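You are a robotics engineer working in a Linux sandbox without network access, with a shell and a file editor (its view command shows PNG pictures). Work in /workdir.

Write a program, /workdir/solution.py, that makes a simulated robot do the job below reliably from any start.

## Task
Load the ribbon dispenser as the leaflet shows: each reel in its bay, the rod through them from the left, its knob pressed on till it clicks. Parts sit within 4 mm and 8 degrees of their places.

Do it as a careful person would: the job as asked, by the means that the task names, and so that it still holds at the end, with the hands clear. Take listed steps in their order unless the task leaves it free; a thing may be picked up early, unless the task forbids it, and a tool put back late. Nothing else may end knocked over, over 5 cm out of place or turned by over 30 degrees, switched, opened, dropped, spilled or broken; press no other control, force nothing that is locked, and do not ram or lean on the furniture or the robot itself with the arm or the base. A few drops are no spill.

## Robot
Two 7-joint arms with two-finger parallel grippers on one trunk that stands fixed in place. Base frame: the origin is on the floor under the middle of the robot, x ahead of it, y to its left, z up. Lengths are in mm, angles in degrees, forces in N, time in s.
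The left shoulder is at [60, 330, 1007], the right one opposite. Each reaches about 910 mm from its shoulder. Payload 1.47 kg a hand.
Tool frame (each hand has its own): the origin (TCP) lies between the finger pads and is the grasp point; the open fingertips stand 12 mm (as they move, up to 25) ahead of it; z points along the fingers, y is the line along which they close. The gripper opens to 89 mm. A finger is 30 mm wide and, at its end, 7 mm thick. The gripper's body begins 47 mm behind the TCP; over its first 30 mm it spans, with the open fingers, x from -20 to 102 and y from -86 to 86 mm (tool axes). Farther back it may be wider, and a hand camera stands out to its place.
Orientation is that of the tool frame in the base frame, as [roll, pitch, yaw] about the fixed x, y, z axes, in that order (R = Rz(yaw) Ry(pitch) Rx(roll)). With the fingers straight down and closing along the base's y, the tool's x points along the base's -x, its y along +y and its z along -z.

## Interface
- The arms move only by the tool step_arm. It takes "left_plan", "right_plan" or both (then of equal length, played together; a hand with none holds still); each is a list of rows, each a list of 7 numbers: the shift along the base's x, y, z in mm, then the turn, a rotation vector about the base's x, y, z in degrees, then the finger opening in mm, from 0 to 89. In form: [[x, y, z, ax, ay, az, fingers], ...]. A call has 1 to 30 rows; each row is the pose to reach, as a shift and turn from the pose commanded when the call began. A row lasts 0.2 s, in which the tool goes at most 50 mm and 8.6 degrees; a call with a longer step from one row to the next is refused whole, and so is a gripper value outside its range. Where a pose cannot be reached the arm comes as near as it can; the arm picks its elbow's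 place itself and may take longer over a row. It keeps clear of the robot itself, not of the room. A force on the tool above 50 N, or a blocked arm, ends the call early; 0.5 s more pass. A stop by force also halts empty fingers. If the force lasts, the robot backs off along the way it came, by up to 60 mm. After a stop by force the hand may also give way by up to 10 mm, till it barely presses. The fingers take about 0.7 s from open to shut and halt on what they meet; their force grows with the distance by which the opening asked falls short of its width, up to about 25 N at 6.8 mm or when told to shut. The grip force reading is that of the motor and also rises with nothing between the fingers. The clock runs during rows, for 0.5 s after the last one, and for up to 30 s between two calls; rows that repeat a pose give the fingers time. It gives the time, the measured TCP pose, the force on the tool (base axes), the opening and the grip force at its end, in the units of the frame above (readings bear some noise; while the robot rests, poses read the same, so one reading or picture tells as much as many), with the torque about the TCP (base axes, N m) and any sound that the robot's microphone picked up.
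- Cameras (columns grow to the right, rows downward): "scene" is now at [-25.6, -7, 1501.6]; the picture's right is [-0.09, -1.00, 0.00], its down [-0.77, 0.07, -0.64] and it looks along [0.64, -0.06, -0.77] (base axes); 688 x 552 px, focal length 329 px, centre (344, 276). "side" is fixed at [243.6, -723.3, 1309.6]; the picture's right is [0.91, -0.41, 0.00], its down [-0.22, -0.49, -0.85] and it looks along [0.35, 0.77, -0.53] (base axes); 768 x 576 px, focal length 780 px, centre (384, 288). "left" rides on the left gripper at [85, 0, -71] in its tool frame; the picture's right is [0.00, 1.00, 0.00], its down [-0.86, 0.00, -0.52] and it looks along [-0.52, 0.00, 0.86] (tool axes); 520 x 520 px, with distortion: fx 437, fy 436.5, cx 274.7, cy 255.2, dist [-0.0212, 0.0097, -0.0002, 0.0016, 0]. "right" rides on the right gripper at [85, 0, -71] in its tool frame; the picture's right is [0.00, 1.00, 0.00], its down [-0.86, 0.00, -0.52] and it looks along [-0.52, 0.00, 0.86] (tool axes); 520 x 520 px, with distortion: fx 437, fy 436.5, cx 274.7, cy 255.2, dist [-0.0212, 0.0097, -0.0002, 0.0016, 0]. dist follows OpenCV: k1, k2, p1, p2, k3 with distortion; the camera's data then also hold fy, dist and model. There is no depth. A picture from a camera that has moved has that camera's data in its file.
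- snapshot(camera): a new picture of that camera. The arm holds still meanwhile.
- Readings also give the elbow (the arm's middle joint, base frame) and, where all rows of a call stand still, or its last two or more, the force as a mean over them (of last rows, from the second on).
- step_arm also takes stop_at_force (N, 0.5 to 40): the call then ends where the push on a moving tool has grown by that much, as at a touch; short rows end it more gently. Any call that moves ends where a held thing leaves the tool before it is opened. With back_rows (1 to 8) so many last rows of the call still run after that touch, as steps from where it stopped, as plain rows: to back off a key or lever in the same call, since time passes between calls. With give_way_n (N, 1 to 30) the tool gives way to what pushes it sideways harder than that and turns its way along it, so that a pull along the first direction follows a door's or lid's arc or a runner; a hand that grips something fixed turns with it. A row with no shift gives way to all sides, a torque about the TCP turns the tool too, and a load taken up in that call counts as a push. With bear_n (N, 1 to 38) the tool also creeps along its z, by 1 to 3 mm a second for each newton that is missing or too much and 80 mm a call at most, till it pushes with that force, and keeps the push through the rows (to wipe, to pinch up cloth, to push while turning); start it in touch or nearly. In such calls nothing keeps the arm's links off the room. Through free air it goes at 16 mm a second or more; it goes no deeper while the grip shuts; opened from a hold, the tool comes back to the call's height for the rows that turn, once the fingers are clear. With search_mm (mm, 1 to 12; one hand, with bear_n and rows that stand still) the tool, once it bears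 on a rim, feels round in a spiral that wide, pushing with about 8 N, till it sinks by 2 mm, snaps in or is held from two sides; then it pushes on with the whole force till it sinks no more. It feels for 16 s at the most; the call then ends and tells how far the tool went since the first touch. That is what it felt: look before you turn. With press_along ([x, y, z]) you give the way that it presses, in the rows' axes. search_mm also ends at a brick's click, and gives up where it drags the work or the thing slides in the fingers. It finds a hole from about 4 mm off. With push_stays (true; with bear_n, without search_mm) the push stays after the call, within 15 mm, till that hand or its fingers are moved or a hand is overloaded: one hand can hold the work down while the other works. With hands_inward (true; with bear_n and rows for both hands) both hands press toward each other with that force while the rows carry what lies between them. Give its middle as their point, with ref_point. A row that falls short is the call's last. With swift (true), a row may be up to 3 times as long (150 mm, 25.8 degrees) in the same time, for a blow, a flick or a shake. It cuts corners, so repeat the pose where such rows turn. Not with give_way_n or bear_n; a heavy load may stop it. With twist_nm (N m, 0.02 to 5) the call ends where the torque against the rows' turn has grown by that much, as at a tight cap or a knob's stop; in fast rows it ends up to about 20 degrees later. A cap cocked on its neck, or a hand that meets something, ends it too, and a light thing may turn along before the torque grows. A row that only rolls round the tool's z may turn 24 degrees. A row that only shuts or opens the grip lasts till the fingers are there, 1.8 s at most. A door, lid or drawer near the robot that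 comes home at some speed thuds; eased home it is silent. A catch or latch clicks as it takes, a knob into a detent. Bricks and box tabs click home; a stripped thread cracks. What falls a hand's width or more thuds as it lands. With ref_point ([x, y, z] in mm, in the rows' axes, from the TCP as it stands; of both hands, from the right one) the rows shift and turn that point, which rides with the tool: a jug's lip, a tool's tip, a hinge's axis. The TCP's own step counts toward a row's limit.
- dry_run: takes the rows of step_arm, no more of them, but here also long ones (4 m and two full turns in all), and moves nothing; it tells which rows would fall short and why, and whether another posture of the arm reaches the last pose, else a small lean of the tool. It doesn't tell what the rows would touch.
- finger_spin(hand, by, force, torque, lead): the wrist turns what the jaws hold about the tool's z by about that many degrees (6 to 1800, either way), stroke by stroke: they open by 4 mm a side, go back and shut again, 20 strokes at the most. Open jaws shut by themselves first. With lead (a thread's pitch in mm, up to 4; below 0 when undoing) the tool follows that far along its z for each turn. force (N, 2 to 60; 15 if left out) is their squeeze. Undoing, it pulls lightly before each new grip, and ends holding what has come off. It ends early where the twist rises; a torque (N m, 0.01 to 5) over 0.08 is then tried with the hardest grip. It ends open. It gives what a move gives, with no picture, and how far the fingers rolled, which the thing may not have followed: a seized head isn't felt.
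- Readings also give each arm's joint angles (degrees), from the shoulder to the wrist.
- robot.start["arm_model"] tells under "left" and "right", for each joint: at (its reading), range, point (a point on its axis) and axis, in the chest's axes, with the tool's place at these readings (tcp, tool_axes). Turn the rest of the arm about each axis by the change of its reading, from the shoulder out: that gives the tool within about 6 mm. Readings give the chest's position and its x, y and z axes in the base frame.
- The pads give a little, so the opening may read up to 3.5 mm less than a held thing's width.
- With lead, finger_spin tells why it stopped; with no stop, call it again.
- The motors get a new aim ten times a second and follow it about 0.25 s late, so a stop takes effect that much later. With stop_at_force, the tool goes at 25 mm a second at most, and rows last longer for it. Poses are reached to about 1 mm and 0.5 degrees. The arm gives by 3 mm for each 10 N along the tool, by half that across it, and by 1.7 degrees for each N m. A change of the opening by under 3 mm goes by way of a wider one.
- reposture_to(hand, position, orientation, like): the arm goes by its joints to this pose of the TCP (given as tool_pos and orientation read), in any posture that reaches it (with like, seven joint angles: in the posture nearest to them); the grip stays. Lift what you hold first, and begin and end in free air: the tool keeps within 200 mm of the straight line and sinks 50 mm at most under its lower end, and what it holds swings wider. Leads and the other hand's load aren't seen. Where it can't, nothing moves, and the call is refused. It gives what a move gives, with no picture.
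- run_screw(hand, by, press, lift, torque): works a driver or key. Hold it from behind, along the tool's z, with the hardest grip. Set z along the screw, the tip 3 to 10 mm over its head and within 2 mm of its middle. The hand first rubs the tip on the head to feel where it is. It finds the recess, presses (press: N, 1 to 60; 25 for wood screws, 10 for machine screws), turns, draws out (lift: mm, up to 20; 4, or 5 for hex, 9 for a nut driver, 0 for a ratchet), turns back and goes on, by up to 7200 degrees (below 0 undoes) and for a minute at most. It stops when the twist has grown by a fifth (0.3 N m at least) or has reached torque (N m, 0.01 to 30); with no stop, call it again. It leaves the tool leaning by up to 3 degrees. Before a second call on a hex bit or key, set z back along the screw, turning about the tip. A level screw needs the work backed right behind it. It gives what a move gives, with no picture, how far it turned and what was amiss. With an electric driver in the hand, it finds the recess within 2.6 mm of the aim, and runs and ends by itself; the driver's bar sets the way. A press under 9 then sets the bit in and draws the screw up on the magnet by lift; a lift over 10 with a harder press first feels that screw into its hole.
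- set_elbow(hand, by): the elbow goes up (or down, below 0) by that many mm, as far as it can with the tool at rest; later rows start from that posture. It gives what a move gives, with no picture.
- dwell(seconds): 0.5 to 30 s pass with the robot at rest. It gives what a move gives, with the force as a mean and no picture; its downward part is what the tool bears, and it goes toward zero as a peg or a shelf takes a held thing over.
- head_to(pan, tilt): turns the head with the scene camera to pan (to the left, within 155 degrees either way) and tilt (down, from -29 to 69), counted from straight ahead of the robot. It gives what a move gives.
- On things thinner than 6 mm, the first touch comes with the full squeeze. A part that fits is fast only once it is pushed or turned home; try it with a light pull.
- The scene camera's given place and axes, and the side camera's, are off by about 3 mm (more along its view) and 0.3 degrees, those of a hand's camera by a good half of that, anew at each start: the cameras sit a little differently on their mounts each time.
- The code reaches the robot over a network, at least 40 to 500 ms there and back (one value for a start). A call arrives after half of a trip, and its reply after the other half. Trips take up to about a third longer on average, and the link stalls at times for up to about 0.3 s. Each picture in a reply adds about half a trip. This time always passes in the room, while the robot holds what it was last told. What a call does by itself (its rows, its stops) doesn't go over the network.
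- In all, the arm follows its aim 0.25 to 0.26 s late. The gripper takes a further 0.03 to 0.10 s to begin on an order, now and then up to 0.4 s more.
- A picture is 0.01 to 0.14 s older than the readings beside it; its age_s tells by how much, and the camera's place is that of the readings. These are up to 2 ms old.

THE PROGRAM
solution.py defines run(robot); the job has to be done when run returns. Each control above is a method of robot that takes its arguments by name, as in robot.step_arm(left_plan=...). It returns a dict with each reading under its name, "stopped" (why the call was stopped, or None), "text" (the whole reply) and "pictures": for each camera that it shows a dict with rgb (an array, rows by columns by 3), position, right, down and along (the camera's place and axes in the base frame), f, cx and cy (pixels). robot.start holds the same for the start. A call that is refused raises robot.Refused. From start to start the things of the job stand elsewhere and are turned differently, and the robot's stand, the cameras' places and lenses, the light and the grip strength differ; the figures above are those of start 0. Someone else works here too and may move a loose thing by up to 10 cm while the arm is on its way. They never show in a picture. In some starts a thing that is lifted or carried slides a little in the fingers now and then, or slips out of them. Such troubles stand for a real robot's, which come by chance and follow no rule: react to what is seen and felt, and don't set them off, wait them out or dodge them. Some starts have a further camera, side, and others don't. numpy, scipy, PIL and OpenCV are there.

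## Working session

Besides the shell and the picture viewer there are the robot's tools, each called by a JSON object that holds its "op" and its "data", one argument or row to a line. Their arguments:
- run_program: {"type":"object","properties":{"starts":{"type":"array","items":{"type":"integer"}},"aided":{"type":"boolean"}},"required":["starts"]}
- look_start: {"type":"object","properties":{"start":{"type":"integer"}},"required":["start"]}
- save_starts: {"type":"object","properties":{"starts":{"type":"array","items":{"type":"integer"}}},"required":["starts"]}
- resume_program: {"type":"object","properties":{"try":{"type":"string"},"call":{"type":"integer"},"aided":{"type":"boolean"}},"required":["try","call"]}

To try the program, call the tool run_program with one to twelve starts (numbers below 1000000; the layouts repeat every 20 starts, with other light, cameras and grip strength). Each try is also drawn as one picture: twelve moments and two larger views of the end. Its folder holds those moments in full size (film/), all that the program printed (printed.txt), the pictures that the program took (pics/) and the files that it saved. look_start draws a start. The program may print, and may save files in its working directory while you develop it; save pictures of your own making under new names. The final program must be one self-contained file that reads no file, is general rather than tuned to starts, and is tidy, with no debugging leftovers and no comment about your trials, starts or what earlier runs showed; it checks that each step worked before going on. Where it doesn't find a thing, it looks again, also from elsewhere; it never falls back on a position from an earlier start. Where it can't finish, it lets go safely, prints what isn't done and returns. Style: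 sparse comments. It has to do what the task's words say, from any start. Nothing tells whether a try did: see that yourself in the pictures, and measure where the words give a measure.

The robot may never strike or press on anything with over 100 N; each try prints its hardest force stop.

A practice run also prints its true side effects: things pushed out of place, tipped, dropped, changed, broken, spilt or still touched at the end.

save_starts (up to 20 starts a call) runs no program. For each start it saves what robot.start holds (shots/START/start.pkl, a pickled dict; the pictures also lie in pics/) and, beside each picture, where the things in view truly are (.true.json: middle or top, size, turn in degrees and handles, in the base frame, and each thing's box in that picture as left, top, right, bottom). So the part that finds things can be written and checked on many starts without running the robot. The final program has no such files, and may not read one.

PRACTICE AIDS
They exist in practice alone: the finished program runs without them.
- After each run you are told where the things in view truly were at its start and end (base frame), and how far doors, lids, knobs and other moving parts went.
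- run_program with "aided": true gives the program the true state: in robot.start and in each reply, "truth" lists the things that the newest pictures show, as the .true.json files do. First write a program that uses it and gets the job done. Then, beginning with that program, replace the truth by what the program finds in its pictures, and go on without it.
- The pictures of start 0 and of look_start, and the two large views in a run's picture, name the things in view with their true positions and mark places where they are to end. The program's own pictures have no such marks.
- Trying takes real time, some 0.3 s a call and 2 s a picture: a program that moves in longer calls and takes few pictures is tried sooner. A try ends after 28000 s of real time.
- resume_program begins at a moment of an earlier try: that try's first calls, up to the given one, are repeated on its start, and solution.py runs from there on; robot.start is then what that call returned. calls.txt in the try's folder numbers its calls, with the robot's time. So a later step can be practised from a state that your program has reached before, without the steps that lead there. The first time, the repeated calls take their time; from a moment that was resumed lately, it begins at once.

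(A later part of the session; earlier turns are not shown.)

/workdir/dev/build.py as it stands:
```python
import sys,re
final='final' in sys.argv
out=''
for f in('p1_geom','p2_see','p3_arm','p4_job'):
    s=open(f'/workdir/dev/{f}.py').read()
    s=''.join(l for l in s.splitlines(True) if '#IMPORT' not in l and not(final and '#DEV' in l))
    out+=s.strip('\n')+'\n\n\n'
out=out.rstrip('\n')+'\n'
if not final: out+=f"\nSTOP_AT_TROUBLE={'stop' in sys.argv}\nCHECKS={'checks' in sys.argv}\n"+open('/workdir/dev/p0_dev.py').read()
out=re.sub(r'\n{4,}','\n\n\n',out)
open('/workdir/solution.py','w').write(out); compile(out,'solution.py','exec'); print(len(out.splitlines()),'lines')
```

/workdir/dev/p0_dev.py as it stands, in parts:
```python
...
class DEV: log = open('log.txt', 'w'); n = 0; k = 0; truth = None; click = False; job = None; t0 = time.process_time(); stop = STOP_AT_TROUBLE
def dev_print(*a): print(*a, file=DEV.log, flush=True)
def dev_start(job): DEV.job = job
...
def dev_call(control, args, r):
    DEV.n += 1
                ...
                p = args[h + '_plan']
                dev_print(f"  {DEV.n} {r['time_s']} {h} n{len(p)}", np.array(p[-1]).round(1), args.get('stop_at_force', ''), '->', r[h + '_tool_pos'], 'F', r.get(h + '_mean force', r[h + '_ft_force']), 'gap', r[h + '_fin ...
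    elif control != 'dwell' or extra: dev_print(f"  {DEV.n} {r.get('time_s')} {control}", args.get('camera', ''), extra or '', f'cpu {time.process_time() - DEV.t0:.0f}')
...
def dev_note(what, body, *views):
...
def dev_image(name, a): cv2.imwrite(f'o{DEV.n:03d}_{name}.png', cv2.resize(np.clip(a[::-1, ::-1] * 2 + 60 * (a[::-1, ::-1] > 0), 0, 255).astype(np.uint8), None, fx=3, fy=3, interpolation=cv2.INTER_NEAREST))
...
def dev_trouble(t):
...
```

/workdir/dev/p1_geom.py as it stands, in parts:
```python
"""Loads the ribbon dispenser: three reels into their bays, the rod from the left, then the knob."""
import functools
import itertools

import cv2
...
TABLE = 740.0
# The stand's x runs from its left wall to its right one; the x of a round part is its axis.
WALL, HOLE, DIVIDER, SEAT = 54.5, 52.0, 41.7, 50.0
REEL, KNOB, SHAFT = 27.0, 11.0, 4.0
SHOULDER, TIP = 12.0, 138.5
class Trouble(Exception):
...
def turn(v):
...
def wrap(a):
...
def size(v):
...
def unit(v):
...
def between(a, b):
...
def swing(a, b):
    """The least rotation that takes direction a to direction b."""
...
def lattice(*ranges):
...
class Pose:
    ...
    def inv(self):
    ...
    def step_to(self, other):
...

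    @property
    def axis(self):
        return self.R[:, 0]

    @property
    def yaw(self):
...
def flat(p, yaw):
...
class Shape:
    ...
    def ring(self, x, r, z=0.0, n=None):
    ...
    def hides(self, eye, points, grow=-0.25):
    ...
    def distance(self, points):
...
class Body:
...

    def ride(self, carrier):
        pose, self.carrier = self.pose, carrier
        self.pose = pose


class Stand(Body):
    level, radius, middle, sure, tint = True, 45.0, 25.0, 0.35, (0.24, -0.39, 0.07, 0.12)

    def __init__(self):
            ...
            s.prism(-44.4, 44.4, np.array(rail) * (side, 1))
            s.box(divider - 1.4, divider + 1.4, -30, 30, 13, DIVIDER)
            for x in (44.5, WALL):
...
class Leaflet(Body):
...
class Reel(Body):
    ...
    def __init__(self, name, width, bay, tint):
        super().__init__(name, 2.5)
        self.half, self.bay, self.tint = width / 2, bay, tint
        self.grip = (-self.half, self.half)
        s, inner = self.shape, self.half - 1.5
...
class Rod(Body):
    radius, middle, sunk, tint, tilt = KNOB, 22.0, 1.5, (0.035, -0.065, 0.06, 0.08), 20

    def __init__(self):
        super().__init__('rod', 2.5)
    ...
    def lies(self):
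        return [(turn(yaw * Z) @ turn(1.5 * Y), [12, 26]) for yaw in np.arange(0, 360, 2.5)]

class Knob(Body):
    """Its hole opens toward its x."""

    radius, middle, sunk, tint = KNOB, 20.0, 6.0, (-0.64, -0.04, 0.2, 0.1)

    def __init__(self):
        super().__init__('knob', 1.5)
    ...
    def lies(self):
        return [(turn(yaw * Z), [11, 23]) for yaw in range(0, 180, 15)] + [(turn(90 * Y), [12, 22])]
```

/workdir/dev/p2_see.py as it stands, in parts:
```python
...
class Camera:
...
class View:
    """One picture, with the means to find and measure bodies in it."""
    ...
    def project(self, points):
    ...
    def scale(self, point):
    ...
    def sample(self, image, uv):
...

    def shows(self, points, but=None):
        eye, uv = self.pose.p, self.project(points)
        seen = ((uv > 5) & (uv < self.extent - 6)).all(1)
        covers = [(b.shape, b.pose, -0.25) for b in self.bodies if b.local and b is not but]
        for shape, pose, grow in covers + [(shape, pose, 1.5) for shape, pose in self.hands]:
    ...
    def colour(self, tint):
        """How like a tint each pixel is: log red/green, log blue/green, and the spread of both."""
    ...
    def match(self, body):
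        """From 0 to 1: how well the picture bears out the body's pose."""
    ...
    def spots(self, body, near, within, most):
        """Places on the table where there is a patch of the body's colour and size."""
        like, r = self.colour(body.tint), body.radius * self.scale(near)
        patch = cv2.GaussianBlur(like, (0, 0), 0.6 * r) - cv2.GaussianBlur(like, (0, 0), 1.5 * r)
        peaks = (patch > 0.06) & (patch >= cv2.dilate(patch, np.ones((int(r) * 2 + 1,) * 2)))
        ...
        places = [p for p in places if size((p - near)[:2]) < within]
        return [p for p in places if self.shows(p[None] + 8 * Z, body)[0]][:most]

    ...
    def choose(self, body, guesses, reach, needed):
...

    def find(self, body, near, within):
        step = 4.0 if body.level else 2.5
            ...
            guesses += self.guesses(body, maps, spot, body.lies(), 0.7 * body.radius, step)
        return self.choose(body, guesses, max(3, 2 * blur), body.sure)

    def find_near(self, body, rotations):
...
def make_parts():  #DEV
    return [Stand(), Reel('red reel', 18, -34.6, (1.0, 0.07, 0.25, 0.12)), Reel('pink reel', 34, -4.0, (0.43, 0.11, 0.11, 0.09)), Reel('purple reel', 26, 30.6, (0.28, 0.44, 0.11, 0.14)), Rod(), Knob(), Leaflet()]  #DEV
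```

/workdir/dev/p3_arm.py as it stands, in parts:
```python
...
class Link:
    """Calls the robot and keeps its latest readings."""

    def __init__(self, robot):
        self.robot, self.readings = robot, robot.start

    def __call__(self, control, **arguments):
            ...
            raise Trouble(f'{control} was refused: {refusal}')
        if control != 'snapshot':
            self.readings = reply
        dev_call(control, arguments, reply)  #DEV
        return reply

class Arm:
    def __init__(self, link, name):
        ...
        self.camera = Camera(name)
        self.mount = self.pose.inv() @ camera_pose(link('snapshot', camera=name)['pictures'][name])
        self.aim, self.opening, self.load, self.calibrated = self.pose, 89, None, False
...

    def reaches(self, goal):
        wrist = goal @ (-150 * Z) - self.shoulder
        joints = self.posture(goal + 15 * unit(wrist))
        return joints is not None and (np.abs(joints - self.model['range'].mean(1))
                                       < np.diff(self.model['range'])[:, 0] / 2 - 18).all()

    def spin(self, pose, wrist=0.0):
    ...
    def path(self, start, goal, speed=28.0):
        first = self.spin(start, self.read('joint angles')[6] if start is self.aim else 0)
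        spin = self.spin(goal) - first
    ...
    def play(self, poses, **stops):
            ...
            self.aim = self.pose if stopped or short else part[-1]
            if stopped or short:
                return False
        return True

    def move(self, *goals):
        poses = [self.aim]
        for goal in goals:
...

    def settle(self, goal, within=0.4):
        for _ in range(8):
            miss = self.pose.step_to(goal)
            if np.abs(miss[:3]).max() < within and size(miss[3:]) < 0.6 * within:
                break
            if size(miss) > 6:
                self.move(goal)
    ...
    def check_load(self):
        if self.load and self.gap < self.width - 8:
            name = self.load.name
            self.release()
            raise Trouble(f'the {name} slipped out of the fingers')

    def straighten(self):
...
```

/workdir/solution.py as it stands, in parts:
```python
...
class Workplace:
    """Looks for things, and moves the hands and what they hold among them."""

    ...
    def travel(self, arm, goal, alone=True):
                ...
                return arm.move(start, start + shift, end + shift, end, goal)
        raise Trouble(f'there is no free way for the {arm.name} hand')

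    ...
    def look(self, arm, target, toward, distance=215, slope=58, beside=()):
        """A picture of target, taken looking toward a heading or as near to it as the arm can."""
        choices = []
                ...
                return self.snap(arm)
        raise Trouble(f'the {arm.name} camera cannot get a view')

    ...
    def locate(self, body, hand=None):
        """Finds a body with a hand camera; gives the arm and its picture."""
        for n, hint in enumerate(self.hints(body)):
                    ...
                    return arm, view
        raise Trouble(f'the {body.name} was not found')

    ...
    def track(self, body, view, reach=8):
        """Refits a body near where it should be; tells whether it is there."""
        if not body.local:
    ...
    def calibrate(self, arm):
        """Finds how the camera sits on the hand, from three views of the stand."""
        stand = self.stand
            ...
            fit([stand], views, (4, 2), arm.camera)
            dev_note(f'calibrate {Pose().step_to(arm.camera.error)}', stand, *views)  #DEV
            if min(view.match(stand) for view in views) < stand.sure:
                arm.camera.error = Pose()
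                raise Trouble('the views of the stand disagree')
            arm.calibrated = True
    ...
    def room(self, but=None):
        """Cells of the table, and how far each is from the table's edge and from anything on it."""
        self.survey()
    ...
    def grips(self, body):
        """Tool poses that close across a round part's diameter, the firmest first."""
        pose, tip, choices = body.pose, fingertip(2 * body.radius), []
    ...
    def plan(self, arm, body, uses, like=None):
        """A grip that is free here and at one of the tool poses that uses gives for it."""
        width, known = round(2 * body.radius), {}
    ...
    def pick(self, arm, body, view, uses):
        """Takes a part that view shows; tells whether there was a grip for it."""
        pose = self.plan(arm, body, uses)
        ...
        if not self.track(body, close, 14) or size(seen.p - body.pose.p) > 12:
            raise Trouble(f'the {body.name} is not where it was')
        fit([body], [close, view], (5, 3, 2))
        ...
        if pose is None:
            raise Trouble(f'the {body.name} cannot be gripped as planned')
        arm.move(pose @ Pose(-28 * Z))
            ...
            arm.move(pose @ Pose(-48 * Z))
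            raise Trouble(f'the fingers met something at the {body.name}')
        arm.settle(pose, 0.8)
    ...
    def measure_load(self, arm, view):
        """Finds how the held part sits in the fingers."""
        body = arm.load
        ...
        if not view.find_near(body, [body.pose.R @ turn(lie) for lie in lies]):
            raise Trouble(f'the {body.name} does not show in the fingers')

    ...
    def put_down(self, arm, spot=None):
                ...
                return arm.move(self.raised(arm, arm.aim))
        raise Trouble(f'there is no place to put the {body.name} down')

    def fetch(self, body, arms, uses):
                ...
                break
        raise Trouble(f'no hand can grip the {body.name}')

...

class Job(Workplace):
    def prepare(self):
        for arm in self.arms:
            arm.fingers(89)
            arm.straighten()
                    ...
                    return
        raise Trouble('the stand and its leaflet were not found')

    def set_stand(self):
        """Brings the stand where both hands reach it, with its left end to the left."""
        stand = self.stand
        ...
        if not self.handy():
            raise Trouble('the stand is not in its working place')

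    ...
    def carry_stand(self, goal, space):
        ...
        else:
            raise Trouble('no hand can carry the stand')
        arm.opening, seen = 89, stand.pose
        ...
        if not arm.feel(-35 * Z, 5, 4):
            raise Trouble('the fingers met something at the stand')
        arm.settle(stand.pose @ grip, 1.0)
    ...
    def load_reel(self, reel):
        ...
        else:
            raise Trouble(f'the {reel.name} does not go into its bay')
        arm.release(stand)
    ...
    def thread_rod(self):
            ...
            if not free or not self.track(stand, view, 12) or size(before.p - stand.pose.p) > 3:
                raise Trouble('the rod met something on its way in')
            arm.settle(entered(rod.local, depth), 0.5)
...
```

View /workdir/v/a.png

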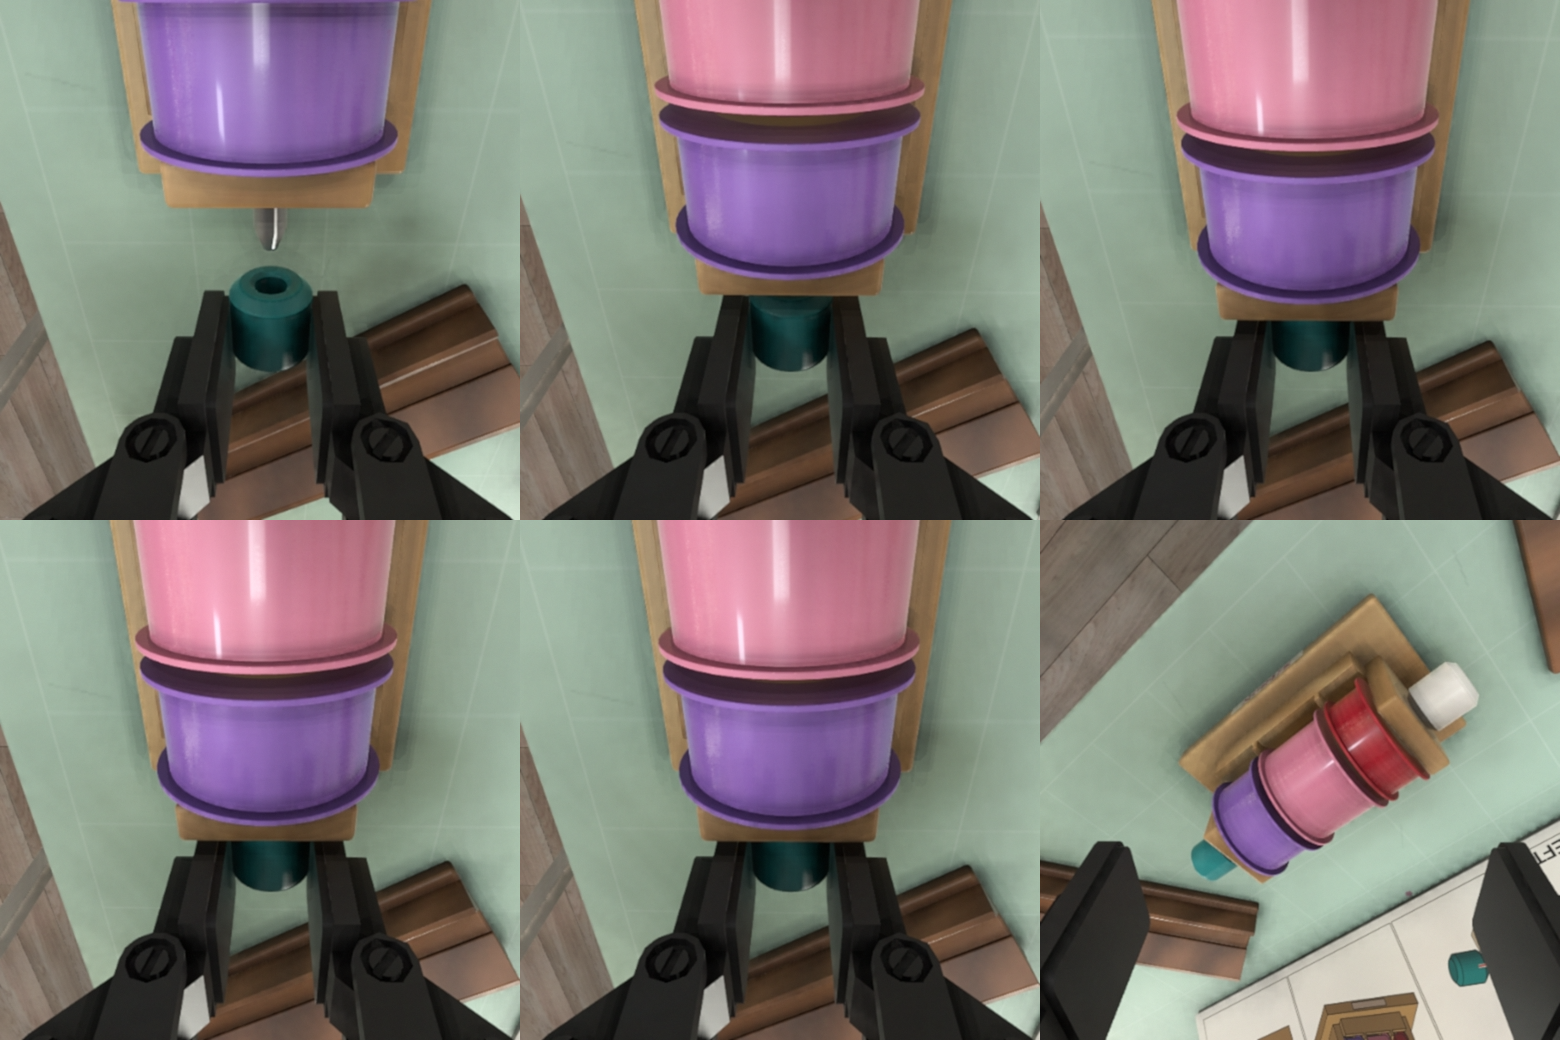

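```bash
cd /workdir; cp -r dev dev_bak1; python - <<'EOF'
import re
def sub(f, a, b, n=1):
    s=open(f).read(); assert s.count(a)>=1, (f, a); s=s.replace(a,b) if n==0 else s.replace(a,b,n); open(f,'w').write(s)
g,v,a,j=[f'dev/{n}.py' for n in('p1_geom','p2_see','p3_arm','p4_job')]
# geometry
sub(g,"import functools\nimport itertools\n","import collections\nimport contextlib\nimport functools\nimport itertools\n")
sub(g,"WALL, HOLE, DIVIDER, SEAT = 54.5, 52.0, 41.7, 50.0","WALL, HOLE, SEAT = 54.5, 52.0, 49.5")
sub(g,"-30, 30, 13, DIVIDER)","-30, 30, 13, 41.7)")
sub(g,"""        pose, self.carrier = self.pose, carrier
        self.pose = pose
""","""        pose, self.carrier = self.pose, carrier
        self.pose = pose

    def drop(self):
        x, y, z = self.pose.p
        self.pose = flat((x, y, TABLE if self.level else min(z, TABLE + HOLE)), self.pose.yaw)
""")
sub(g,"self.half, self.bay, self.tint = width / 2, bay, tint\n        self.grip = (-self.half, self.half)",
      "self.half, self.place, self.tint = width / 2, Pose((bay, 0, SEAT)), tint\n        self.grip = (-self.half, self.half)")
sub(g,"""(0.035, -0.065, 0.06, 0.08), 20
""","""(0.035, -0.065, 0.06, 0.08), 20
    place = Pose((-WALL - SHOULDER, 0, HOLE - 0.5))
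""")
sub(g,"""        return [(turn(yaw * Z) @ turn(1.5 * Y), [12, 26]) for yaw in np.arange(0, 360, 2.5)]""",
"""        slopes = ((1.5, [12, 26, 51]), (-14, [12]), (12, [36]))
        return [(turn(yaw * Z) @ turn(pitch * Y), heights) for yaw in range(0, 360, 3) for pitch, heights in slopes]""")
sub(g,"""(-0.64, -0.04, 0.2, 0.1)
""","""(-0.64, -0.04, 0.2, 0.1)
    place = flat((WALL + 13.5, 0, HOLE - 0.7), 180)
""")
sub(g,"[11, 23]) for yaw","[11, 23, 51]) for yaw")
# vision
sub(v,"def shows(self, points, but=None):","def shows(self, points, *but):")
sub(v,"if b.local and b is not but]","if b.local and b not in but]")
sub(v,"""        like, r = self.colour(body.tint), body.radius * self.scale(near)
""","""        family = [b for b in self.bodies if body in (b, b.carrier)]
        like, r = np.max([self.colour(b.tint) for b in family], 0), body.radius * self.scale(near)
""")
sub(v,"self.shows(p[None] + 8 * Z, body)[0]]","self.shows(p[None] + 8 * Z, *family)[0]]")
sub(v,"    def find(self, body, near, within):","    def find(self, body, near, within, needed):")
sub(v,"return self.choose(body, guesses, max(3, 2 * blur), body.sure)","return self.choose(body, guesses, max(3, 2 * blur), needed)")
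# arm
sub(a,"""    \"\"\"Calls the robot and keeps its latest readings.\"\"\"

    def __init__(self, robot):
        self.robot, self.readings = robot, robot.start
""","""    \"\"\"Calls the robot, keeps its latest readings and listens for a click.\"\"\"

    def __init__(self, robot):
        self.robot, self.readings, self.clicked = robot, robot.start, False
""")
sub(a,"""            self.readings = reply
""","""            self.readings = reply
        self.clicked |= any(sound in str(reply.get('heard')) for sound in ('snap', 'click'))
""")
sub(a,"""    def reaches(self, goal):
        wrist = goal @ (-150 * Z) - self.shoulder
        joints = self.posture(goal + 15 * unit(wrist))
        return joints is not None and (np.abs(joints - self.model['range'].mean(1))
                                       < np.diff(self.model['range'])[:, 0] / 2 - 18).all()
""","""    def reaches(self, goal, spare=1.0):
        wrist = goal @ (-150 * Z) - self.shoulder
        joints, (low, high) = self.posture(goal + 15 * spare * unit(wrist)), self.model['range'].T
        return joints is not None and np.minimum(joints - low, high - joints).min() > 18 * spare
""")
sub(a,"""            if stopped or short:
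                return False
""","""            if stopped or short:
                if self.load:
                    self.link('dwell', seconds=0.5)
                    self.check_load()
                return False
""")
sub(a,"""    def settle(self, goal, within=0.4):
        for _ in range(8):
            miss = self.pose.step_to(goal)
            if np.abs(miss[:3]).max() < within and size(miss[3:]) < 0.6 * within:
                break
""","""    def settle(self, goal, within, across=np.zeros(3)):
        \"\"\"Corrects the pose; along the direction across it has to be three times as exact.\"\"\"
        for _ in range(8):
            miss = self.pose.step_to(goal)
            if max(np.abs(miss[:3]).max(), 3 * abs(miss[:3] @ across), 1.6 * size(miss[3:])) < within:
                break
""")
sub(a,"""            name = self.load.name
            self.release()
            raise Trouble(f'the {name} slipped out of the fingers')
""","""            body = self.load
            self.release()
            body.drop()
            raise Trouble(f'the {body.name} slipped out of the fingers')
""")
EOF
cat > dev/p4_job.py <<'EOF'
from p3_arm import *  #IMPORT


class Workplace:
    """Looks for things, and moves the hands and what they hold among them."""

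    def __init__(self, robot):
        self.link = Link(robot)
        self.arms = self.left, self.right = Arm(self.link, 'left'), Arm(self.link, 'right')
        self.stand, self.rod, self.knob, self.leaflet = Stand(), Rod(), Knob(), Leaflet()
        self.reels = [Reel('red reel', 18, -34.6, (1.0, 0.07, 0.25, 0.12)),
                      Reel('pink reel', 34, -4.0, (0.43, 0.11, 0.11, 0.09)),
                      Reel('purple reel', 26, 30.6, (0.28, 0.44, 0.11, 0.14))]
        self.bodies = [self.stand, *self.reels, self.rod, self.knob, self.leaflet]
        self.middle, self.overview = np.array([620, -50, TABLE + 25]), None

    def other(self, arm):
        return self.left if arm is self.right else self.right

    def nearest(self, point):
        """The arms, free ones first and then by their distance."""
        return sorted(self.arms, key=lambda arm: (bool(arm.load), size((arm.shoulder - point)[:2])))

    def loaded(self):
        return [body for body in self.bodies if body.carrier is self.stand]

    def on_axis(self, x, z=HOLE):
        return self.stand.pose @ (x, 0, z)

    def snap(self, arm=None):
        name = arm.name if arm else 'scene'
        self.link('dwell', seconds=0.5)
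        picture = self.link('snapshot', camera=name)['pictures'][name]
        given = camera_pose(picture)
        if arm:
            given.p = arm.pose @ arm.mount.p
            arm.check_load()
        hands = [(hand_shape(a.gap, 6 if a is arm else 10), a.pose) for a in self.arms]
        return View(picture, arm.camera if arm else Camera(name), given, self.bodies, hands)

    def points(self, arm, pose, gap=None):
        points = hand_points(round(arm.gap) if gap is None else gap)
        return pose @ (np.r_[points, arm.load.local @ arm.load.shape.corners] if arm.load else points)

    def clear(self, points, margin, but=()):
        for body in self.bodies:
            if body.local and body not in but and not body.held:
                needed = max(margin, 15) if body is self.leaflet else margin
                near = body.pose.inv() @ points
                near = near[size(near) < size(body.shape.corners).max() + needed]
                if len(near) and body.shape.distance(near) < needed:
                    return False
        return points[:, 2].min() > TABLE + min(margin, 2)

    def apart(self, points, arm, pose):
        return hand_shape(arm.gap, 10).distance(pose.inv() @ points) > 35

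    def raised(self, arm, pose):
        return pose + Z * max(0, TABLE + 95 - self.points(arm, pose)[:, 2].min())

    def travel(self, arm, goal, alone=True):
        """Up over everything on the table, across and gently down."""
        if alone:
            self.park(self.other(arm))
        start, end = self.raised(arm, arm.aim), self.raised(arm, goal)
        for shift in lattice([0, -60, -130], [0], [0, 40]):
            if all(self.clear(self.points(arm, pose), 5) for pose in arm.path(start + shift, end + shift)[::2]):
                break
        else:
            raise Trouble(f'there is no free way for the {arm.name} hand')
        if end.p[2] < goal.p[2] + 12:
            return arm.move(start, start + shift, end + shift, end, goal)
        arm.move(start, start + shift, end + shift, end)
        if not arm.feel(goal.p - arm.aim.p, 6, 5):
            raise Trouble(f'the {arm.name} hand met something on its way down')

    def park(self, arm):
        if size(arm.pose.step_to(arm.rest)) > 15:
            self.travel(arm, arm.rest, alone=False)
            if abs(arm.read('joint angles')[2]) > 20 and not arm.load:
                arm.straighten()

    def look(self, arm, target, toward, distance=215, slope=58, beside=()):
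        """A picture of target, taken looking toward a heading or as near to it as the arm can."""
        self.unload(arm)
        choices = []
        for aside, steeper, yaw in lattice(range(-180, 180, 15), (-10, 0, 12), range(-100, 101, 50)):
            sight = turn((toward + aside) * Z) @ turn((slope + steeper) * Y) @ X
            R = tool(toward + aside + 180 + yaw)
            R = swing(R @ arm.mount.R[:, 2], sight) @ R
            cost = abs(aside) + abs(steeper) + between(R[:, 2], -Z)
            choices.append((cost, Pose(target - distance * sight - R @ arm.mount.p, R)))
        for _, pose in sorted(choices, key=lambda choice: choice[0]):
            points = self.points(arm, pose, 89)
            if (points[:, 2].min() > TABLE + 70 and self.clear(points, 15) and arm.reaches(pose)
                    and all(self.apart(points, self.other(arm), there) for there in beside)):
                arm.opening = 89
                self.travel(arm, pose, alone=not beside)
                return self.snap(arm)
        raise Trouble(f'the {arm.name} camera cannot get a view')

    def survey(self):
        for arm in self.arms:
            self.park(arm)
        self.overview = self.snap()

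    def hints(self, body):
        if body.local:
            yield body.pose.p[:2]
        for _ in range(2):
            self.survey()
            yield from (spot[:2] for spot in self.overview.spots(body, self.middle, 480, 2))
        yield from (self.middle + lattice([0], [150, -150, 0, 300, -300], [0]))[:, :2]

    def locate(self, body, hand=None, side=0):
        """Finds a body with a hand camera; gives the arm and its picture."""
        for n, hint in enumerate(self.hints(body), side):
            spot = np.r_[hint, TABLE + body.middle]
            for _ in range(2):
                arm = self.nearest(spot)[0]
                if hand and not hand.load and size((hand.shoulder - spot)[:2]) < 760:
                    arm = hand
                view = self.look(arm, spot, arm.sense * (-50, -130, 60)[n % 3], 230)
                if not self.search(body, view, spot):
                    break
                off, spot[:2] = size((body.pose.p - spot)[:2]), body.pose.p[:2]
                if off < 45:
                    return arm, view
        raise Trouble(f'the {body.name} was not found')

    def search(self, body, view, spot):
        there = self.track(body, view)
        moved = view.find(body, spot, 170, view.match(body) + 0.02 if there else body.sure)
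        if moved and body is self.stand:
            self.orient([view])
        if moved: dev_note('search', body, view)  #DEV
        return there or moved

    def orient(self, views):
        """Tells the stand's two ends apart, by its dividers and by what it holds."""
        stand, merits = self.stand, []
        poses = stand.pose, stand.pose @ flat((0, 0, 0), 180)
        for stand.pose in poses:
            merits.append(sum(view.match(body) for view in views for body in [stand, *self.loaded()]))
        stand.pose = poses[np.argmax(merits)]
        dev_print('orient', np.array(merits))  #DEV
        fit([stand], views)

    def track(self, body, view, reach=8):
        """Refits a body near where it should be; tells whether it is there."""
        if not body.local:
            return False
        before = body.local
        fit([body], [view], (reach, 5, 2))
        dev_note('track', body, view)  #DEV
        if view.match(body) > body.sure:
            return True
        body.local = before
        return False

    def follow(self, body, view, within=10):
        before = body.pose
        if not self.track(body, view, 14) or size(before.p - body.pose.p) > within:
            raise Trouble(f'the {body.name} is not where it was')

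    def calibrate(self, arm):
        """Finds how the camera sits on the hand, from three views of the stand."""
        if arm.calibrated:
            return
        stand = self.stand
        seen, view = self.locate(stand, arm)
        views = [view] if seen is arm else []
        for toward in (-50, -150, 80)[len(views):]:
            views.append(self.look(arm, self.on_axis(0, 25), arm.sense * toward))
            self.follow(stand, views[-1], 12)
        fit([stand], views, (12, 6, 4, 2), arm.camera)
        self.orient(views)
        fit([stand], views, (4, 2), arm.camera)
        dev_note(f'calibrate {Pose().step_to(arm.camera.error)}', stand, *views)  #DEV
        if min(view.match(stand) for view in views) < stand.sure:
            arm.camera.error = Pose()
            raise Trouble('the views of the stand disagree')
        arm.calibrated = True

    def room(self, but=None):
        """Cells of the table, and how far each is from the table's edge and from anything on it."""
        self.survey()
        view, step = self.overview, 4
        xs, ys = np.arange(330, 900, step), np.arange(-600, 500, step)
        cells = lattice(xs, ys, [TABLE])
        chroma = view.sample(view.chroma, view.project(cells))
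        round_stand = size((cells - self.stand.pose.p)[:, :2]) < 140
        top = round_stand & (chroma[:, 0] < np.percentile(chroma[round_stand, 0], 40))
        free = size((chroma - np.median(chroma[top], 0)) / (0.07, 0.1)) < 1
        if but:
            back = but.pose.inv()
            free |= but.shape.hides(back @ view.pose.p, back @ cells, 12)
        free = cv2.medianBlur(free.reshape(len(xs), len(ys)).astype(np.uint8), 3)
        # The table's front face looks like 20 mm more of its top.
        free[5:] &= (np.cumsum(free, 0) > 5)[5:]
        room = step * cv2.distanceTransform(np.pad(free, 1), cv2.DIST_L2, 5)[1:-1, 1:-1]
        dev_image('room', room)  #DEV

        def at(points):
            index = ((points[..., :2] - (xs[0], ys[0])) / step).round().clip(0, np.array(room.shape) - 1).astype(int)
            return room[index[..., 0], index[..., 1]]

        if room.max() < 20:
            raise Trouble('no free part of the table shows')
        return cells[room.ravel() > 15], at

    def stretch(self, points):
        return np.max([size((points - arm.shoulder)[..., :2]) for arm in self.arms], 0)

    def grips(self, body):
        """Tool poses that close across a round part's diameter, the firmest first."""
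        pose, tip, choices = body.pose, fingertip(2 * body.radius), []
        line = np.linspace(*body.grip, 12)
        lying = abs(pose.axis[2]) < 0.85
        bottom = (pose @ body.shape.ring(0, body.radius)[0])[:, 2].min() - body.grip[1] * abs(pose.axis[2])
        floor = bottom + body.sunk if lying and bottom > TABLE + 5 else max(bottom, TABLE) + 2.5
        across, deep = lattice(np.arange(-18, 18.1, 1.5), np.arange(-3, 19, 1.0)).T
        for yaw, tilt in lattice((pose.yaw, pose.yaw + 180) if lying else range(0, 360, 30), range(-30, 61, 10)):
            R = tool(yaw, tilt)
            R = swing(R[:, 1], unit(R[:, 1] - pose.axis * (pose.axis @ R[:, 1]))) @ R
            x, _, z = pose.axis @ R
            covered = (np.clip((16 - np.abs(across[:, None] + x * line)) / 2, 0, 1)
                       * np.clip((deep[:, None] - z * line + 1) / 7, 0, 1)).mean(1)
            places = pose.p - np.c_[across, 0 * deep, tip - deep] @ R.T
            lowest = places[:, 2] + tip * R[2, 2] - 15 * abs(R[2, 0]) - (body.radius + 18) * abs(R[2, 1])
            worth = covered - 0.01 * np.abs(across) - 0.004 * abs(tilt - body.tilt) - 0.003 * np.abs(deep - 8)
            good = np.flatnonzero((lowest >= floor) & (covered > 0.25))
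            choices += [(worth[i], Pose(places[i], R)) for i in good]
        return [pose for _, pose in sorted(choices, key=lambda choice: -choice[0])]

    def fits(self, body, pose, margin):
        """Whether the hand has room there, both shut on the body and opened."""
        width = round(2 * body.radius)
        return all(self.clear(pose @ hand_points(gap), margin, [body]) for gap in (width, width + 22))

    def plan(self, arm, body, uses, like=None):
        """A grip that is free here and at one of the tool poses that uses gives for it."""
        known = {}

        def reaches(pose):
            key = tuple(pose.R.round(1).ravel())
            if key not in known:
                known[key] = arm.reaches(pose) and arm.reaches(self.raised(arm, pose))
            return known[key]

        for pose in self.grips(body):
            if (like is None or size(like.step_to(pose)[3:]) < 7) and reaches(pose):
                if (any(reaches(use) and self.fits(body, use, 2) for use in uses(pose.inv() @ body.pose))
                        and self.fits(body, pose, 2)):
                    return pose
        return None

    def pick(self, arm, body, view, uses):
        """Takes a part that view shows; tells whether there was a grip for it."""
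        pose = self.plan(arm, body, uses)
        if pose is None:
            return False
        self.unload(arm)
        self.park(self.other(arm))
        arm.opening = round(2 * body.radius) + 22
        self.travel(arm, pose @ Pose(-48 * Z))
        close = self.snap(arm)
        self.follow(body, close, 12)
        fit([body], [close, view], (5, 3, 2))
        if close.match(body) < body.sure:
            self.follow(body, close)
        dev_note('pick', body, close, view)  #DEV
        pose = self.plan(arm, body, uses, pose)
        if pose is None:
            raise Trouble(f'the {body.name} cannot be gripped as planned')
        arm.move(pose @ Pose(-28 * Z))
        if not arm.feel(pose.p - arm.pose.p, 5, 4):
            arm.move(pose @ Pose(-48 * Z))
            raise Trouble(f'the fingers met something at the {body.name}')
        arm.settle(pose, 0.8)
        arm.take(body, 2 * body.radius)
        body.local.p[1] = 0
        self.withdraw(arm)
        return True

    def withdraw(self, arm):
        """Raises the hand; a rod or knob that is threaded on is first drawn off."""
        if arm.load in (self.rod, self.knob):
            reach = TIP if arm.load is self.rod else 12
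            x, y, z = self.stand.pose.inv() @ (arm.load.pose @ (reach * X))
            depth = x + WALL if arm.load is self.rod else TIP - SHOULDER - WALL - x
            if size((y, z - HOLE)) < 8 and -5 < depth < TIP:
                arm.play([arm.pose] * 2)
                if not arm.feel(-(depth + 10) * arm.load.pose.axis, 10, 3):
                    raise Trouble(f'the {arm.load.name} does not come free')
        arm.move(arm.aim + 12 * Z, self.raised(arm, arm.aim + 12 * Z))

    def measure_load(self, arm, view):
        """Finds how the held part sits in the fingers."""
        body = arm.load
        if not self.track(body, view, 14):
            pivot = body.pose.R.T @ arm.pose.R[:, 1]
            if not view.find_near(body, [body.pose.R @ turn(pivot * pitch) for pitch in range(-60, 61, 6)]):
                raise Trouble(f'the {body.name} does not show in the fingers')
            dev_note('slid', body, view)  #DEV

    def free_spot(self):
        cells, room = self.room()
        worth = 4 * np.minimum(room(cells), 60) - np.maximum(self.stretch(cells) - 630, 0) * 2
        worth -= 0.1 * np.abs(cells[:, 1] - self.stand.pose.p[1])
        return cells[worth.argmax()]

    def on_table(self, body, spot):
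        def uses(grip):
            yaws = (90, 60, 120, 0, 180, -90) if body is self.knob else (-90, 90, 0, 180)
            return [placing(grip, spot + (body.radius + 0.5) * Z, turn(yaw * Z) @ X) for yaw in yaws]
        return uses

    def unload(self, arm, spot=None):
        """Lays what the hand holds on the table."""
        body = arm.load
        if not body:
            return
        spot = self.free_spot() if spot is None else spot
        self.track(body, self.snap(arm), 14)
        for pose in self.on_table(body, spot)(body.local):
            if arm.reaches(pose, 0.5) and self.clear(self.points(arm, pose + 10 * Z), 2):
                self.travel(arm, pose + 15 * Z)
                if arm.feel(-11 * Z):
                    arm.feel(-8 * Z, 1.8, 0.6)
                arm.release()
                return self.withdraw(arm)
        raise Trouble(f'there is no place to put the {body.name} down')

    def fetch(self, body, arms, uses):
        """Has one of arms hold a part for one of its uses, if need be by way of the table; gives both."""
        for _ in range(4):
            spot = None
            if not body.carrier:
                view = self.examine(body, arms[0])
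                if not any(self.pick(arm, body, view, uses) for arm in arms):
                    spot = self.free_spot()
                    if not any(self.pick(arm, body, view, self.on_table(body, spot))
                               for arm in self.nearest(body.pose.p)):
                        break
            arm = body.carrier
            for n, pose in enumerate(uses(body.local) if arm in arms else []):
                if arm.reaches(pose, 0.5) and self.fits(body, pose, 0):
                    return arm, n
            self.unload(arm, spot)
        raise Trouble(f'no hand can grip the {body.name}')

    def examine(self, body, hand):
        arm, view = self.locate(body, hand)
        if body is self.knob:
            pose = body.pose
            close = self.look(arm, pose.p, pose.yaw if arm.sense * pose.axis[1] < 0 else pose.yaw + 180, 190, 48)
            self.follow(body, close, 14)
            fit([body], [view, close])
            self.face_knob(close)
        return view

    def face_knob(self, view):
        """Tells the knob's two ends apart; gives whether they were the other way round."""
        knob = self.knob
        wrong = (view.hole(knob) > 0) != (knob.pose.axis @ (view.pose.p - knob.pose.p) > 0)
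        if wrong:
            knob.pose = knob.pose @ flat((0, 0, 0), 180)
        dev_note(f'hole {view.hole(knob):.2f}', knob, view)  #DEV
        return wrong


class Job(Workplace):
    def prepare(self):
        for arm in self.arms:
            arm.fingers(89)
            arm.straighten()
        for pan, tilt in ((0, 52), (-12, 46), (12, 58)):
            self.link('head_to', pan=pan, tilt=tilt)
            self.survey()
            for spot in self.overview.spots(self.stand, self.middle, 350, 2):
                if self.overview.find_leaflet(self.leaflet, spot + 150 * X):
                    dev_note('leaflet', self.leaflet, self.overview)  #DEV
                    self.stand.pose = flat((*spot[:2], TABLE), -90)
                    return
        raise Trouble('the stand and its leaflet were not found')

    def handy(self):
        return abs(wrap(self.stand.pose.yaw + 90)) < 20 and self.stretch(self.stand.pose.p) < 715

    def set_stand(self):
        """Brings the stand where both hands reach it, with its left end to the left."""
        stand = self.stand
        near = self.nearest(stand.pose.p)[0]
        self.calibrate(near)
        cells, room = self.room(stand)
        foot = lattice(np.linspace(-68, 68, 9), np.linspace(-42, 42, 5), [0])
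        if not self.handy() or room(stand.pose @ foot).min() < 15:
            space = room(cells[:, None] + flat((0, 0, 0), -90) @ foot).min(1)
            worth = (3 * np.minimum(space, 30) + np.minimum(space, 70) - 0.2 * size(cells - stand.pose.p)
                     - 2 * np.maximum(self.stretch(cells) - 650, 0))
            self.carry_stand(flat(cells[worth.argmax()], -90), lambda pose: room(pose @ foot).min())
            if self.other(near).calibrated:
                self.verify()
        self.calibrate(self.other(near))
        if not self.handy():
            raise Trouble('the stand is not in its working place')

    def carry_stand(self, goal, space):
        stand, family = self.stand, [self.stand, *self.loaded()]
        for tilt, arm, end in itertools.product((0, 15), self.nearest(stand.pose.p), (180, 0)):
            grip = Pose(43 * Z, tool(end, tilt))
            if all(arm.reaches(pose @ grip + up * Z) and self.clear(pose @ grip @ hand_points(89), 5, family)
                   for pose in (stand.pose, goal) for up in (0, 80)):
                break
        else:
            raise Trouble('no hand can carry the stand')
        self.unload(arm)
        self.park(self.other(arm))
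        arm.opening, target = 89, goal @ grip
        self.travel(arm, stand.pose @ grip + 75 * Z)
        self.follow(stand, self.snap(arm))
        arm.move(stand.pose @ grip + 35 * Z)
        if not arm.feel(-35 * Z, 5, 4):
            raise Trouble('the fingers met something at the stand')
        arm.settle(stand.pose @ grip, 1.0)
        arm.take(stand, 60)
        way = arm.path(arm.aim, target)
        lift = 8 if min(space(pose @ stand.local) for pose in way) > 10 else 45
        if all(self.clear(self.points(arm, pose + lift * Z), 3) for pose in way):
            arm.move(arm.aim + lift * Z, target + lift * Z, target + 8 * Z)
        else:
            self.travel(arm, target + 8 * Z)
        self.let_go(arm, 14)

    def let_go(self, arm, depth):
        """Lowers what the hand holds till it touches down, and leaves it there."""
        body = arm.load
        arm.feel(-depth * Z, 3, 1.5)
        arm.release()
        body.drop()
        self.withdraw(arm)

    def refit(self, arm):
        """Measures the held part and the stand in one new picture."""
        view = self.snap(arm)
        self.measure_load(arm, view)
        self.follow(self.stand, view)
        return view

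    def load_reel(self, reel):
        stand = self.stand

        def seats(grip):
            return [placing(grip, stand.pose @ reel.place.p + Z, side * np.sign(grip.axis[0]) * stand.pose.axis)
                    for side in (-1, 1)]

        arm, side = self.fetch(reel, self.arms[::-1], seats)
        self.travel(arm, seats(reel.local)[side] + 62 * Z)
        for aside in (0, 0.7, -0.7):
            self.refit(arm)
            along = stand.pose.axis
            arm.settle(seats(reel.local)[side] + 50 * Z + -reel.place.p[0] / 15 * along, 1.0)
            entered = arm.feel(-27 * Z, 3, 3)
            if entered:
                self.refit(arm)
            goal = seats(reel.local)[side] + aside * along
            for height, depth in ((21, 3), (18, 3.5)):
                if entered:
                    arm.settle(goal + height * Z, 0.9, along)
                    entered = arm.feel(-depth * Z, 2.5, 0.5)
            if entered and arm.feel(-10 * Z, 4, 1.5):
                arm.feel(-5 * Z, 2.5, 0.6)
            if (stand.pose.inv() @ reel.pose.p)[2] < SEAT + 5:
                arm.release(stand)
                arm.move(arm.aim + 75 * Z)
                return self.verify(arm)
            arm.move(arm.aim + 25 * Z, goal + 62 * Z)
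        raise Trouble(f'the {reel.name} does not go into its bay')

    def seated(self, part, view):
        part.local = part.place
        seen = self.track(part, view)
        askew = between(part.local.axis, part.place.axis)
        dev_note(f'verify {askew:.1f}', part, view)  #DEV
        return seen and size(part.local.p - part.place.p) < 3.5 and askew < 6

    def verify(self, hand=None):
        """Finds the stand anew and checks what it holds; a part that is amiss in three views counts as loose."""
        doubtful = self.loaded()
        for side in range(3):
            view = self.locate(self.stand, hand, side)[1]
            doubtful = [part for part in doubtful if not self.seated(part, view)]
            if not doubtful:
                return
        for part in doubtful:
            part.ride(None)
        raise Trouble('not in place: ' + ', '.join(part.name for part in doubtful))

    def thread_rod(self):
        stand, rod, arm, full = self.stand, self.rod, self.left, TIP - SHOULDER

        def entered(grip, depth):
            return placing(grip, self.on_axis(depth - WALL - TIP, HOLE - 0.5), stand.pose.axis)

        self.fetch(rod, [arm], lambda grip: [entered(grip, full + 2)] if grip.axis[0] > 0 else [])
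        self.travel(arm, entered(rod.local, -18) + 50 * Z)
        self.measure_load(arm, self.snap(arm))
        sweep = [entered(rod.local, depth) + up * Z for depth in (-18, 60, full) for up in (0, 50)]
        self.follow(stand, self.look(self.right, self.on_axis(-60, 45), stand.pose.yaw + 140, 255, 44, sweep))
        self.travel(arm, entered(rod.local, -18), alone=False)
        own, view = self.snap(arm), self.snap(self.right)
        self.measure_load(arm, own)
        self.follow(stand, view)
        fit([rod], [view], (16, 6, 3))
        fit([rod], [own, view], (10, 5, 3, 2))
        dev_note('rod', rod, own, view)  #DEV
        if min(own.match(rod), view.match(rod)) < rod.sure:
            raise Trouble('the views of the rod disagree')
        depths = -6, 14, 55, 95, 112, full - 0.5
        arm.settle(entered(rod.local, depths[0]), 0.5)
        for before, depth in zip(depths, depths[1:]):
            if not arm.feel((depth - before) * stand.pose.axis, 6, 2.5):
                raise Trouble('the rod met something on its way in')
            self.follow(stand, self.snap(self.right), 3)
            arm.settle(entered(rod.local, depth), 0.8)
        arm.release(stand)
        self.withdraw(arm)
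        if not self.seated(rod, self.snap(self.right)):
            self.verify(self.right)

    def back_rod(self):
        """Sets the left hand's shut fingertips against the rod's head."""
        arm, along = self.left, self.stand.pose.axis
        self.unload(arm)
        stop = Pose(R=turn(self.stand.pose.R @ (-30 * Y)) @ tool(self.stand.pose.yaw + 90))
        finger = (0, 7 * np.sign(stop.R[:, 1] @ along), fingertip(0))
        stop.p = self.on_axis(-WALL - 2 * SHOULDER - 9) - stop.R @ finger
        arm.fingers(0)
        self.travel(arm, stop, alone=False)
        arm.settle(stop, 1.0)
        arm.feel(9.5 * along, 2.5, 1)

    def press_knob(self):
        stand, knob, arm = self.stand, self.knob, self.right

        def off_wall(grip, gap):
            return placing(grip, self.on_axis(WALL + 12 + gap, knob.place.p[2]), -stand.pose.axis)

        self.fetch(knob, [arm], lambda grip: [off_wall(grip, -2)])
        self.travel(arm, off_wall(knob.local, 30) + 45 * Z)
        if self.face_knob(self.refit(arm)):
            raise Trouble('the knob is held the wrong way round')
        self.travel(arm, off_wall(knob.local, 30))
        self.back_rod()
        self.refit(arm)
        along, self.link.clicked = stand.pose.axis, False
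        arm.settle(off_wall(knob.local, 21), 0.5)
        if not arm.feel(-11 * along, 4, 1):
            raise Trouble('the knob does not slide onto the rod')
        for _ in range(14):
            if self.link.clicked or size(arm.read('ft_force')) > 22:
                break
            arm.feel(-2 * along, 20, 0.7)
        arm.play([arm.pose] * 2)
        self.left.move(self.left.aim + -12 * along)
        self.withdraw(self.left)
        # On a light pull, a knob that is fast takes the stand along.
        arm.feel(9 * along, 6, 1)
        self.refit(arm)
        dev_print('pulled', stand.pose.inv() @ knob.pose.p, self.link.clicked)  #DEV
        if (stand.pose.inv() @ knob.pose.p)[0] > knob.place.p[0] + 4:
            raise Trouble('the knob is not fast')
        arm.release(stand)
        self.withdraw(arm)
        self.fast = True

    def recover(self, afresh):
        """Draws the hands out and up and looks at the stand again; afresh also empties them."""
        self.link('dwell', seconds=1)
        for arm in self.arms:
            with contextlib.suppress(Trouble):
                arm.check_load()
            if arm.load is self.stand:
                self.let_go(arm, 110)
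            else:
                self.withdraw(arm)
        for arm in self.arms if afresh else []:
            self.unload(arm)
        if self.stand.local:
            self.verify()

    def remaining(self):
        """The steps that are still to do, in their order."""
        busy, calibrated = any(arm.load for arm in self.arms), all(arm.calibrated for arm in self.arms)
        steps = [('finding the stand', self.prepare, self.stand.local),
                 ('setting the stand', self.set_stand, calibrated and (busy or self.handy()))]
        steps += [(f'loading the {reel.name}', functools.partial(self.load_reel, reel), reel in self.loaded())
                  for reel in self.reels]
        steps += [('threading the rod', self.thread_rod, self.rod in self.loaded()),
                  ('pressing the knob on', self.press_knob, self.knob in self.loaded())]
        return [(name, step) for name, step, done in steps if not done]

    def work(self):
        failures, shaken = collections.Counter(), False
        while not self.fast:
            name = self.remaining()[0][0]
            try:
                if shaken:
                    self.recover(afresh=failures[name] % 3 == 0 < failures[name])
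                (name, step), shaken = self.remaining()[0], False
                step()
            except Trouble as trouble:
                print(f'While {name}: {trouble}.')
                dev_trouble(trouble)  #DEV
                failures[name], shaken = failures[name] + 1, True
                if failures[name] > 7:
                    raise
        self.verify(self.right)

    def leave(self):
        """Empties and parks the hands, as far as that can be done."""
        for arm in self.arms:
            with contextlib.suppress(Trouble):
                self.withdraw(arm)
        for arm in self.arms:
            with contextlib.suppress(Trouble):
                self.unload(arm)
            with contextlib.suppress(Trouble):
                if arm.load:
                    self.let_go(arm, 320)
                self.park(arm)


def run(robot):
    job = Job(robot)
    dev_start(job)  #DEV
    try:
        job.work()
        print('The dispenser is loaded.')
    except Trouble as trouble:
        print(f'Stopped, since {trouble}. Not done:', ', '.join(name for name, _ in job.remaining()) or 'the last check')
    job.leave()
    dev_end(job)  #DEV
EOF
python - <<'EOF'
def sub(f, a, b):
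    s=open(f).read(); assert s.count(a)>=1, (f, a); open(f,'w').write(s.replace(a,b,1))
g,j='/workdir/dev/p1_geom.py','/workdir/dev/p4_job.py'
sub(g,"""    def ride(self, carrier):""","""    @property
    def held(self):
        return bool(self.carrier) and (not isinstance(self.carrier, Body) or self.carrier.held)

    def ride(self, carrier):""")
sub(j,"""class Job(Workplace):
    def prepare""","""class Job(Workplace):
    fast = False

    def prepare""")
open('/workdir/dev/p0_dev.py','a').write('''def dev_end(job):
    for b in job.loaded(): dev_print('END', b.name, b.local.p)
''')
EOF
python dev/build.py; cat dev/tu.py; cat dev/t3.py
```

```text
1426 lines
from u import *
from p2_see import *
import json,time
np.set_printoptions(suppress=True,linewidth=200,precision=2)
def campose(p):
    return Pose(p['position'],Rotation.from_matrix(np.c_[p['right'],p['down'],p['along']]).as_matrix())
def toolpose(r,h): return Pose(r[h+'_tool_pos'],Rotation.from_euler('xyz',r[h+'_orientation'],degrees=True).as_matrix())
def mkview(p,cam,r,bodies,camera=None):
    hands=[(hand_shape(r[h+'_finger_gap'],6 if h==cam else 10),toolpose(r,h)) for h in('left','right')]
    return View(p,camera or Camera(cam),campose(p),bodies,hands)
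def truth(T,b):
    for t in T:
        n=t['name']
        if 'reel' in n: n={18:'red',34:'pink',26:'purple'}[t['size'][2]]+' reel'
        n={'ribbon dispenser stand':'stand','dispenser rod':'rod','rod knob':'knob'}.get(n,n)
        if n==b.name:
            c=np.array(t['centre']); y=t['yaw']
            if n=='stand': c[2]-=34
            if n=='rod': y-=32.5; c=c-63*turn(y*Z)@X
            if n=='leaflet': c=c-133*Z-97*turn(y*Z)@Y
            return flat(c,y)
def draw(v,bodies,s=2,crop=None):
    im=cv2.resize(v.rgb.astype(np.uint8),None,fx=s,fy=s,interpolation=cv2.INTER_CUBIC)
    U=[]
    for b in bodies:
        if b.local is None: continue
        uv=v.outline(b,b.pose)[1]; U.append(uv)
        for q in uv: cv2.circle(im,tuple(np.round((q+.5)*s-.5).astype(int).tolist()),1,(0,0,255) if b.name in('stand','leaflet','rod') else (255,255,0),-1)
    if crop and U and len(np.vstack(U)):
        c=(np.vstack(U).min(0)+np.vstack(U).max(0))*s/2; a=np.clip(c-crop//2,0,v.extent*s-crop).astype(int); im=im[a[1]:a[1]+crop,a[0]:a[0]+crop]
    return im
from tu import *
import sys
for s in map(int,sys.argv[1:]):
    st=load(f'shots/{s}/start.pkl')
    for cam in('scene','left','right'):
        B=make_parts(); v=mkview(st['pictures'][cam],cam,st,B); T=json.load(open(f'shots/{s}/pics/000_{cam}.true.json'))['things']
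        out=[]
        if cam=='scene':
            sp=v.spots(B[0],np.array([600,-50,765.]),350,3); t0=time.time(); ok=v.find_leaflet(B[6],np.r_[sp[0][:2]+[150,0],TABLE]) if sp else False; t=truth(T,B[6])
            out.append(f'leaf {ok} {v.best:.2f} {B[6].pose.p.round() if ok else ""} {B[6].pose.yaw if ok else 0:.1f} {t.p.round() if t else ""} {time.time()-t0:.1f}s')
            for b in B[:6]:
                t=truth(T,b)
                if t: out.append(f'{b.name} {[int(size((p-t.p)[:2])) for p in v.spots(b,np.array([600,-50,765.]),450,3)]}')
        else:
          for b in B[:6]:
            t=truth(T,b)
            if t and v.shows(t.p[None]+10*Z,b)[0]:
                t0=time.time(); ok=v.find(b,t.p+[30,-40,0],150)
                out.append(f'{b.name} {v.best:.2f} '+(f'{(b.pose.p-t.p).round().astype(int)} {between(b.pose.axis,t.axis):.0f}' if ok else 'NONE')+f' {time.time()-t0:.1f}s')
        print(s,cam,' | '.join(out))
```

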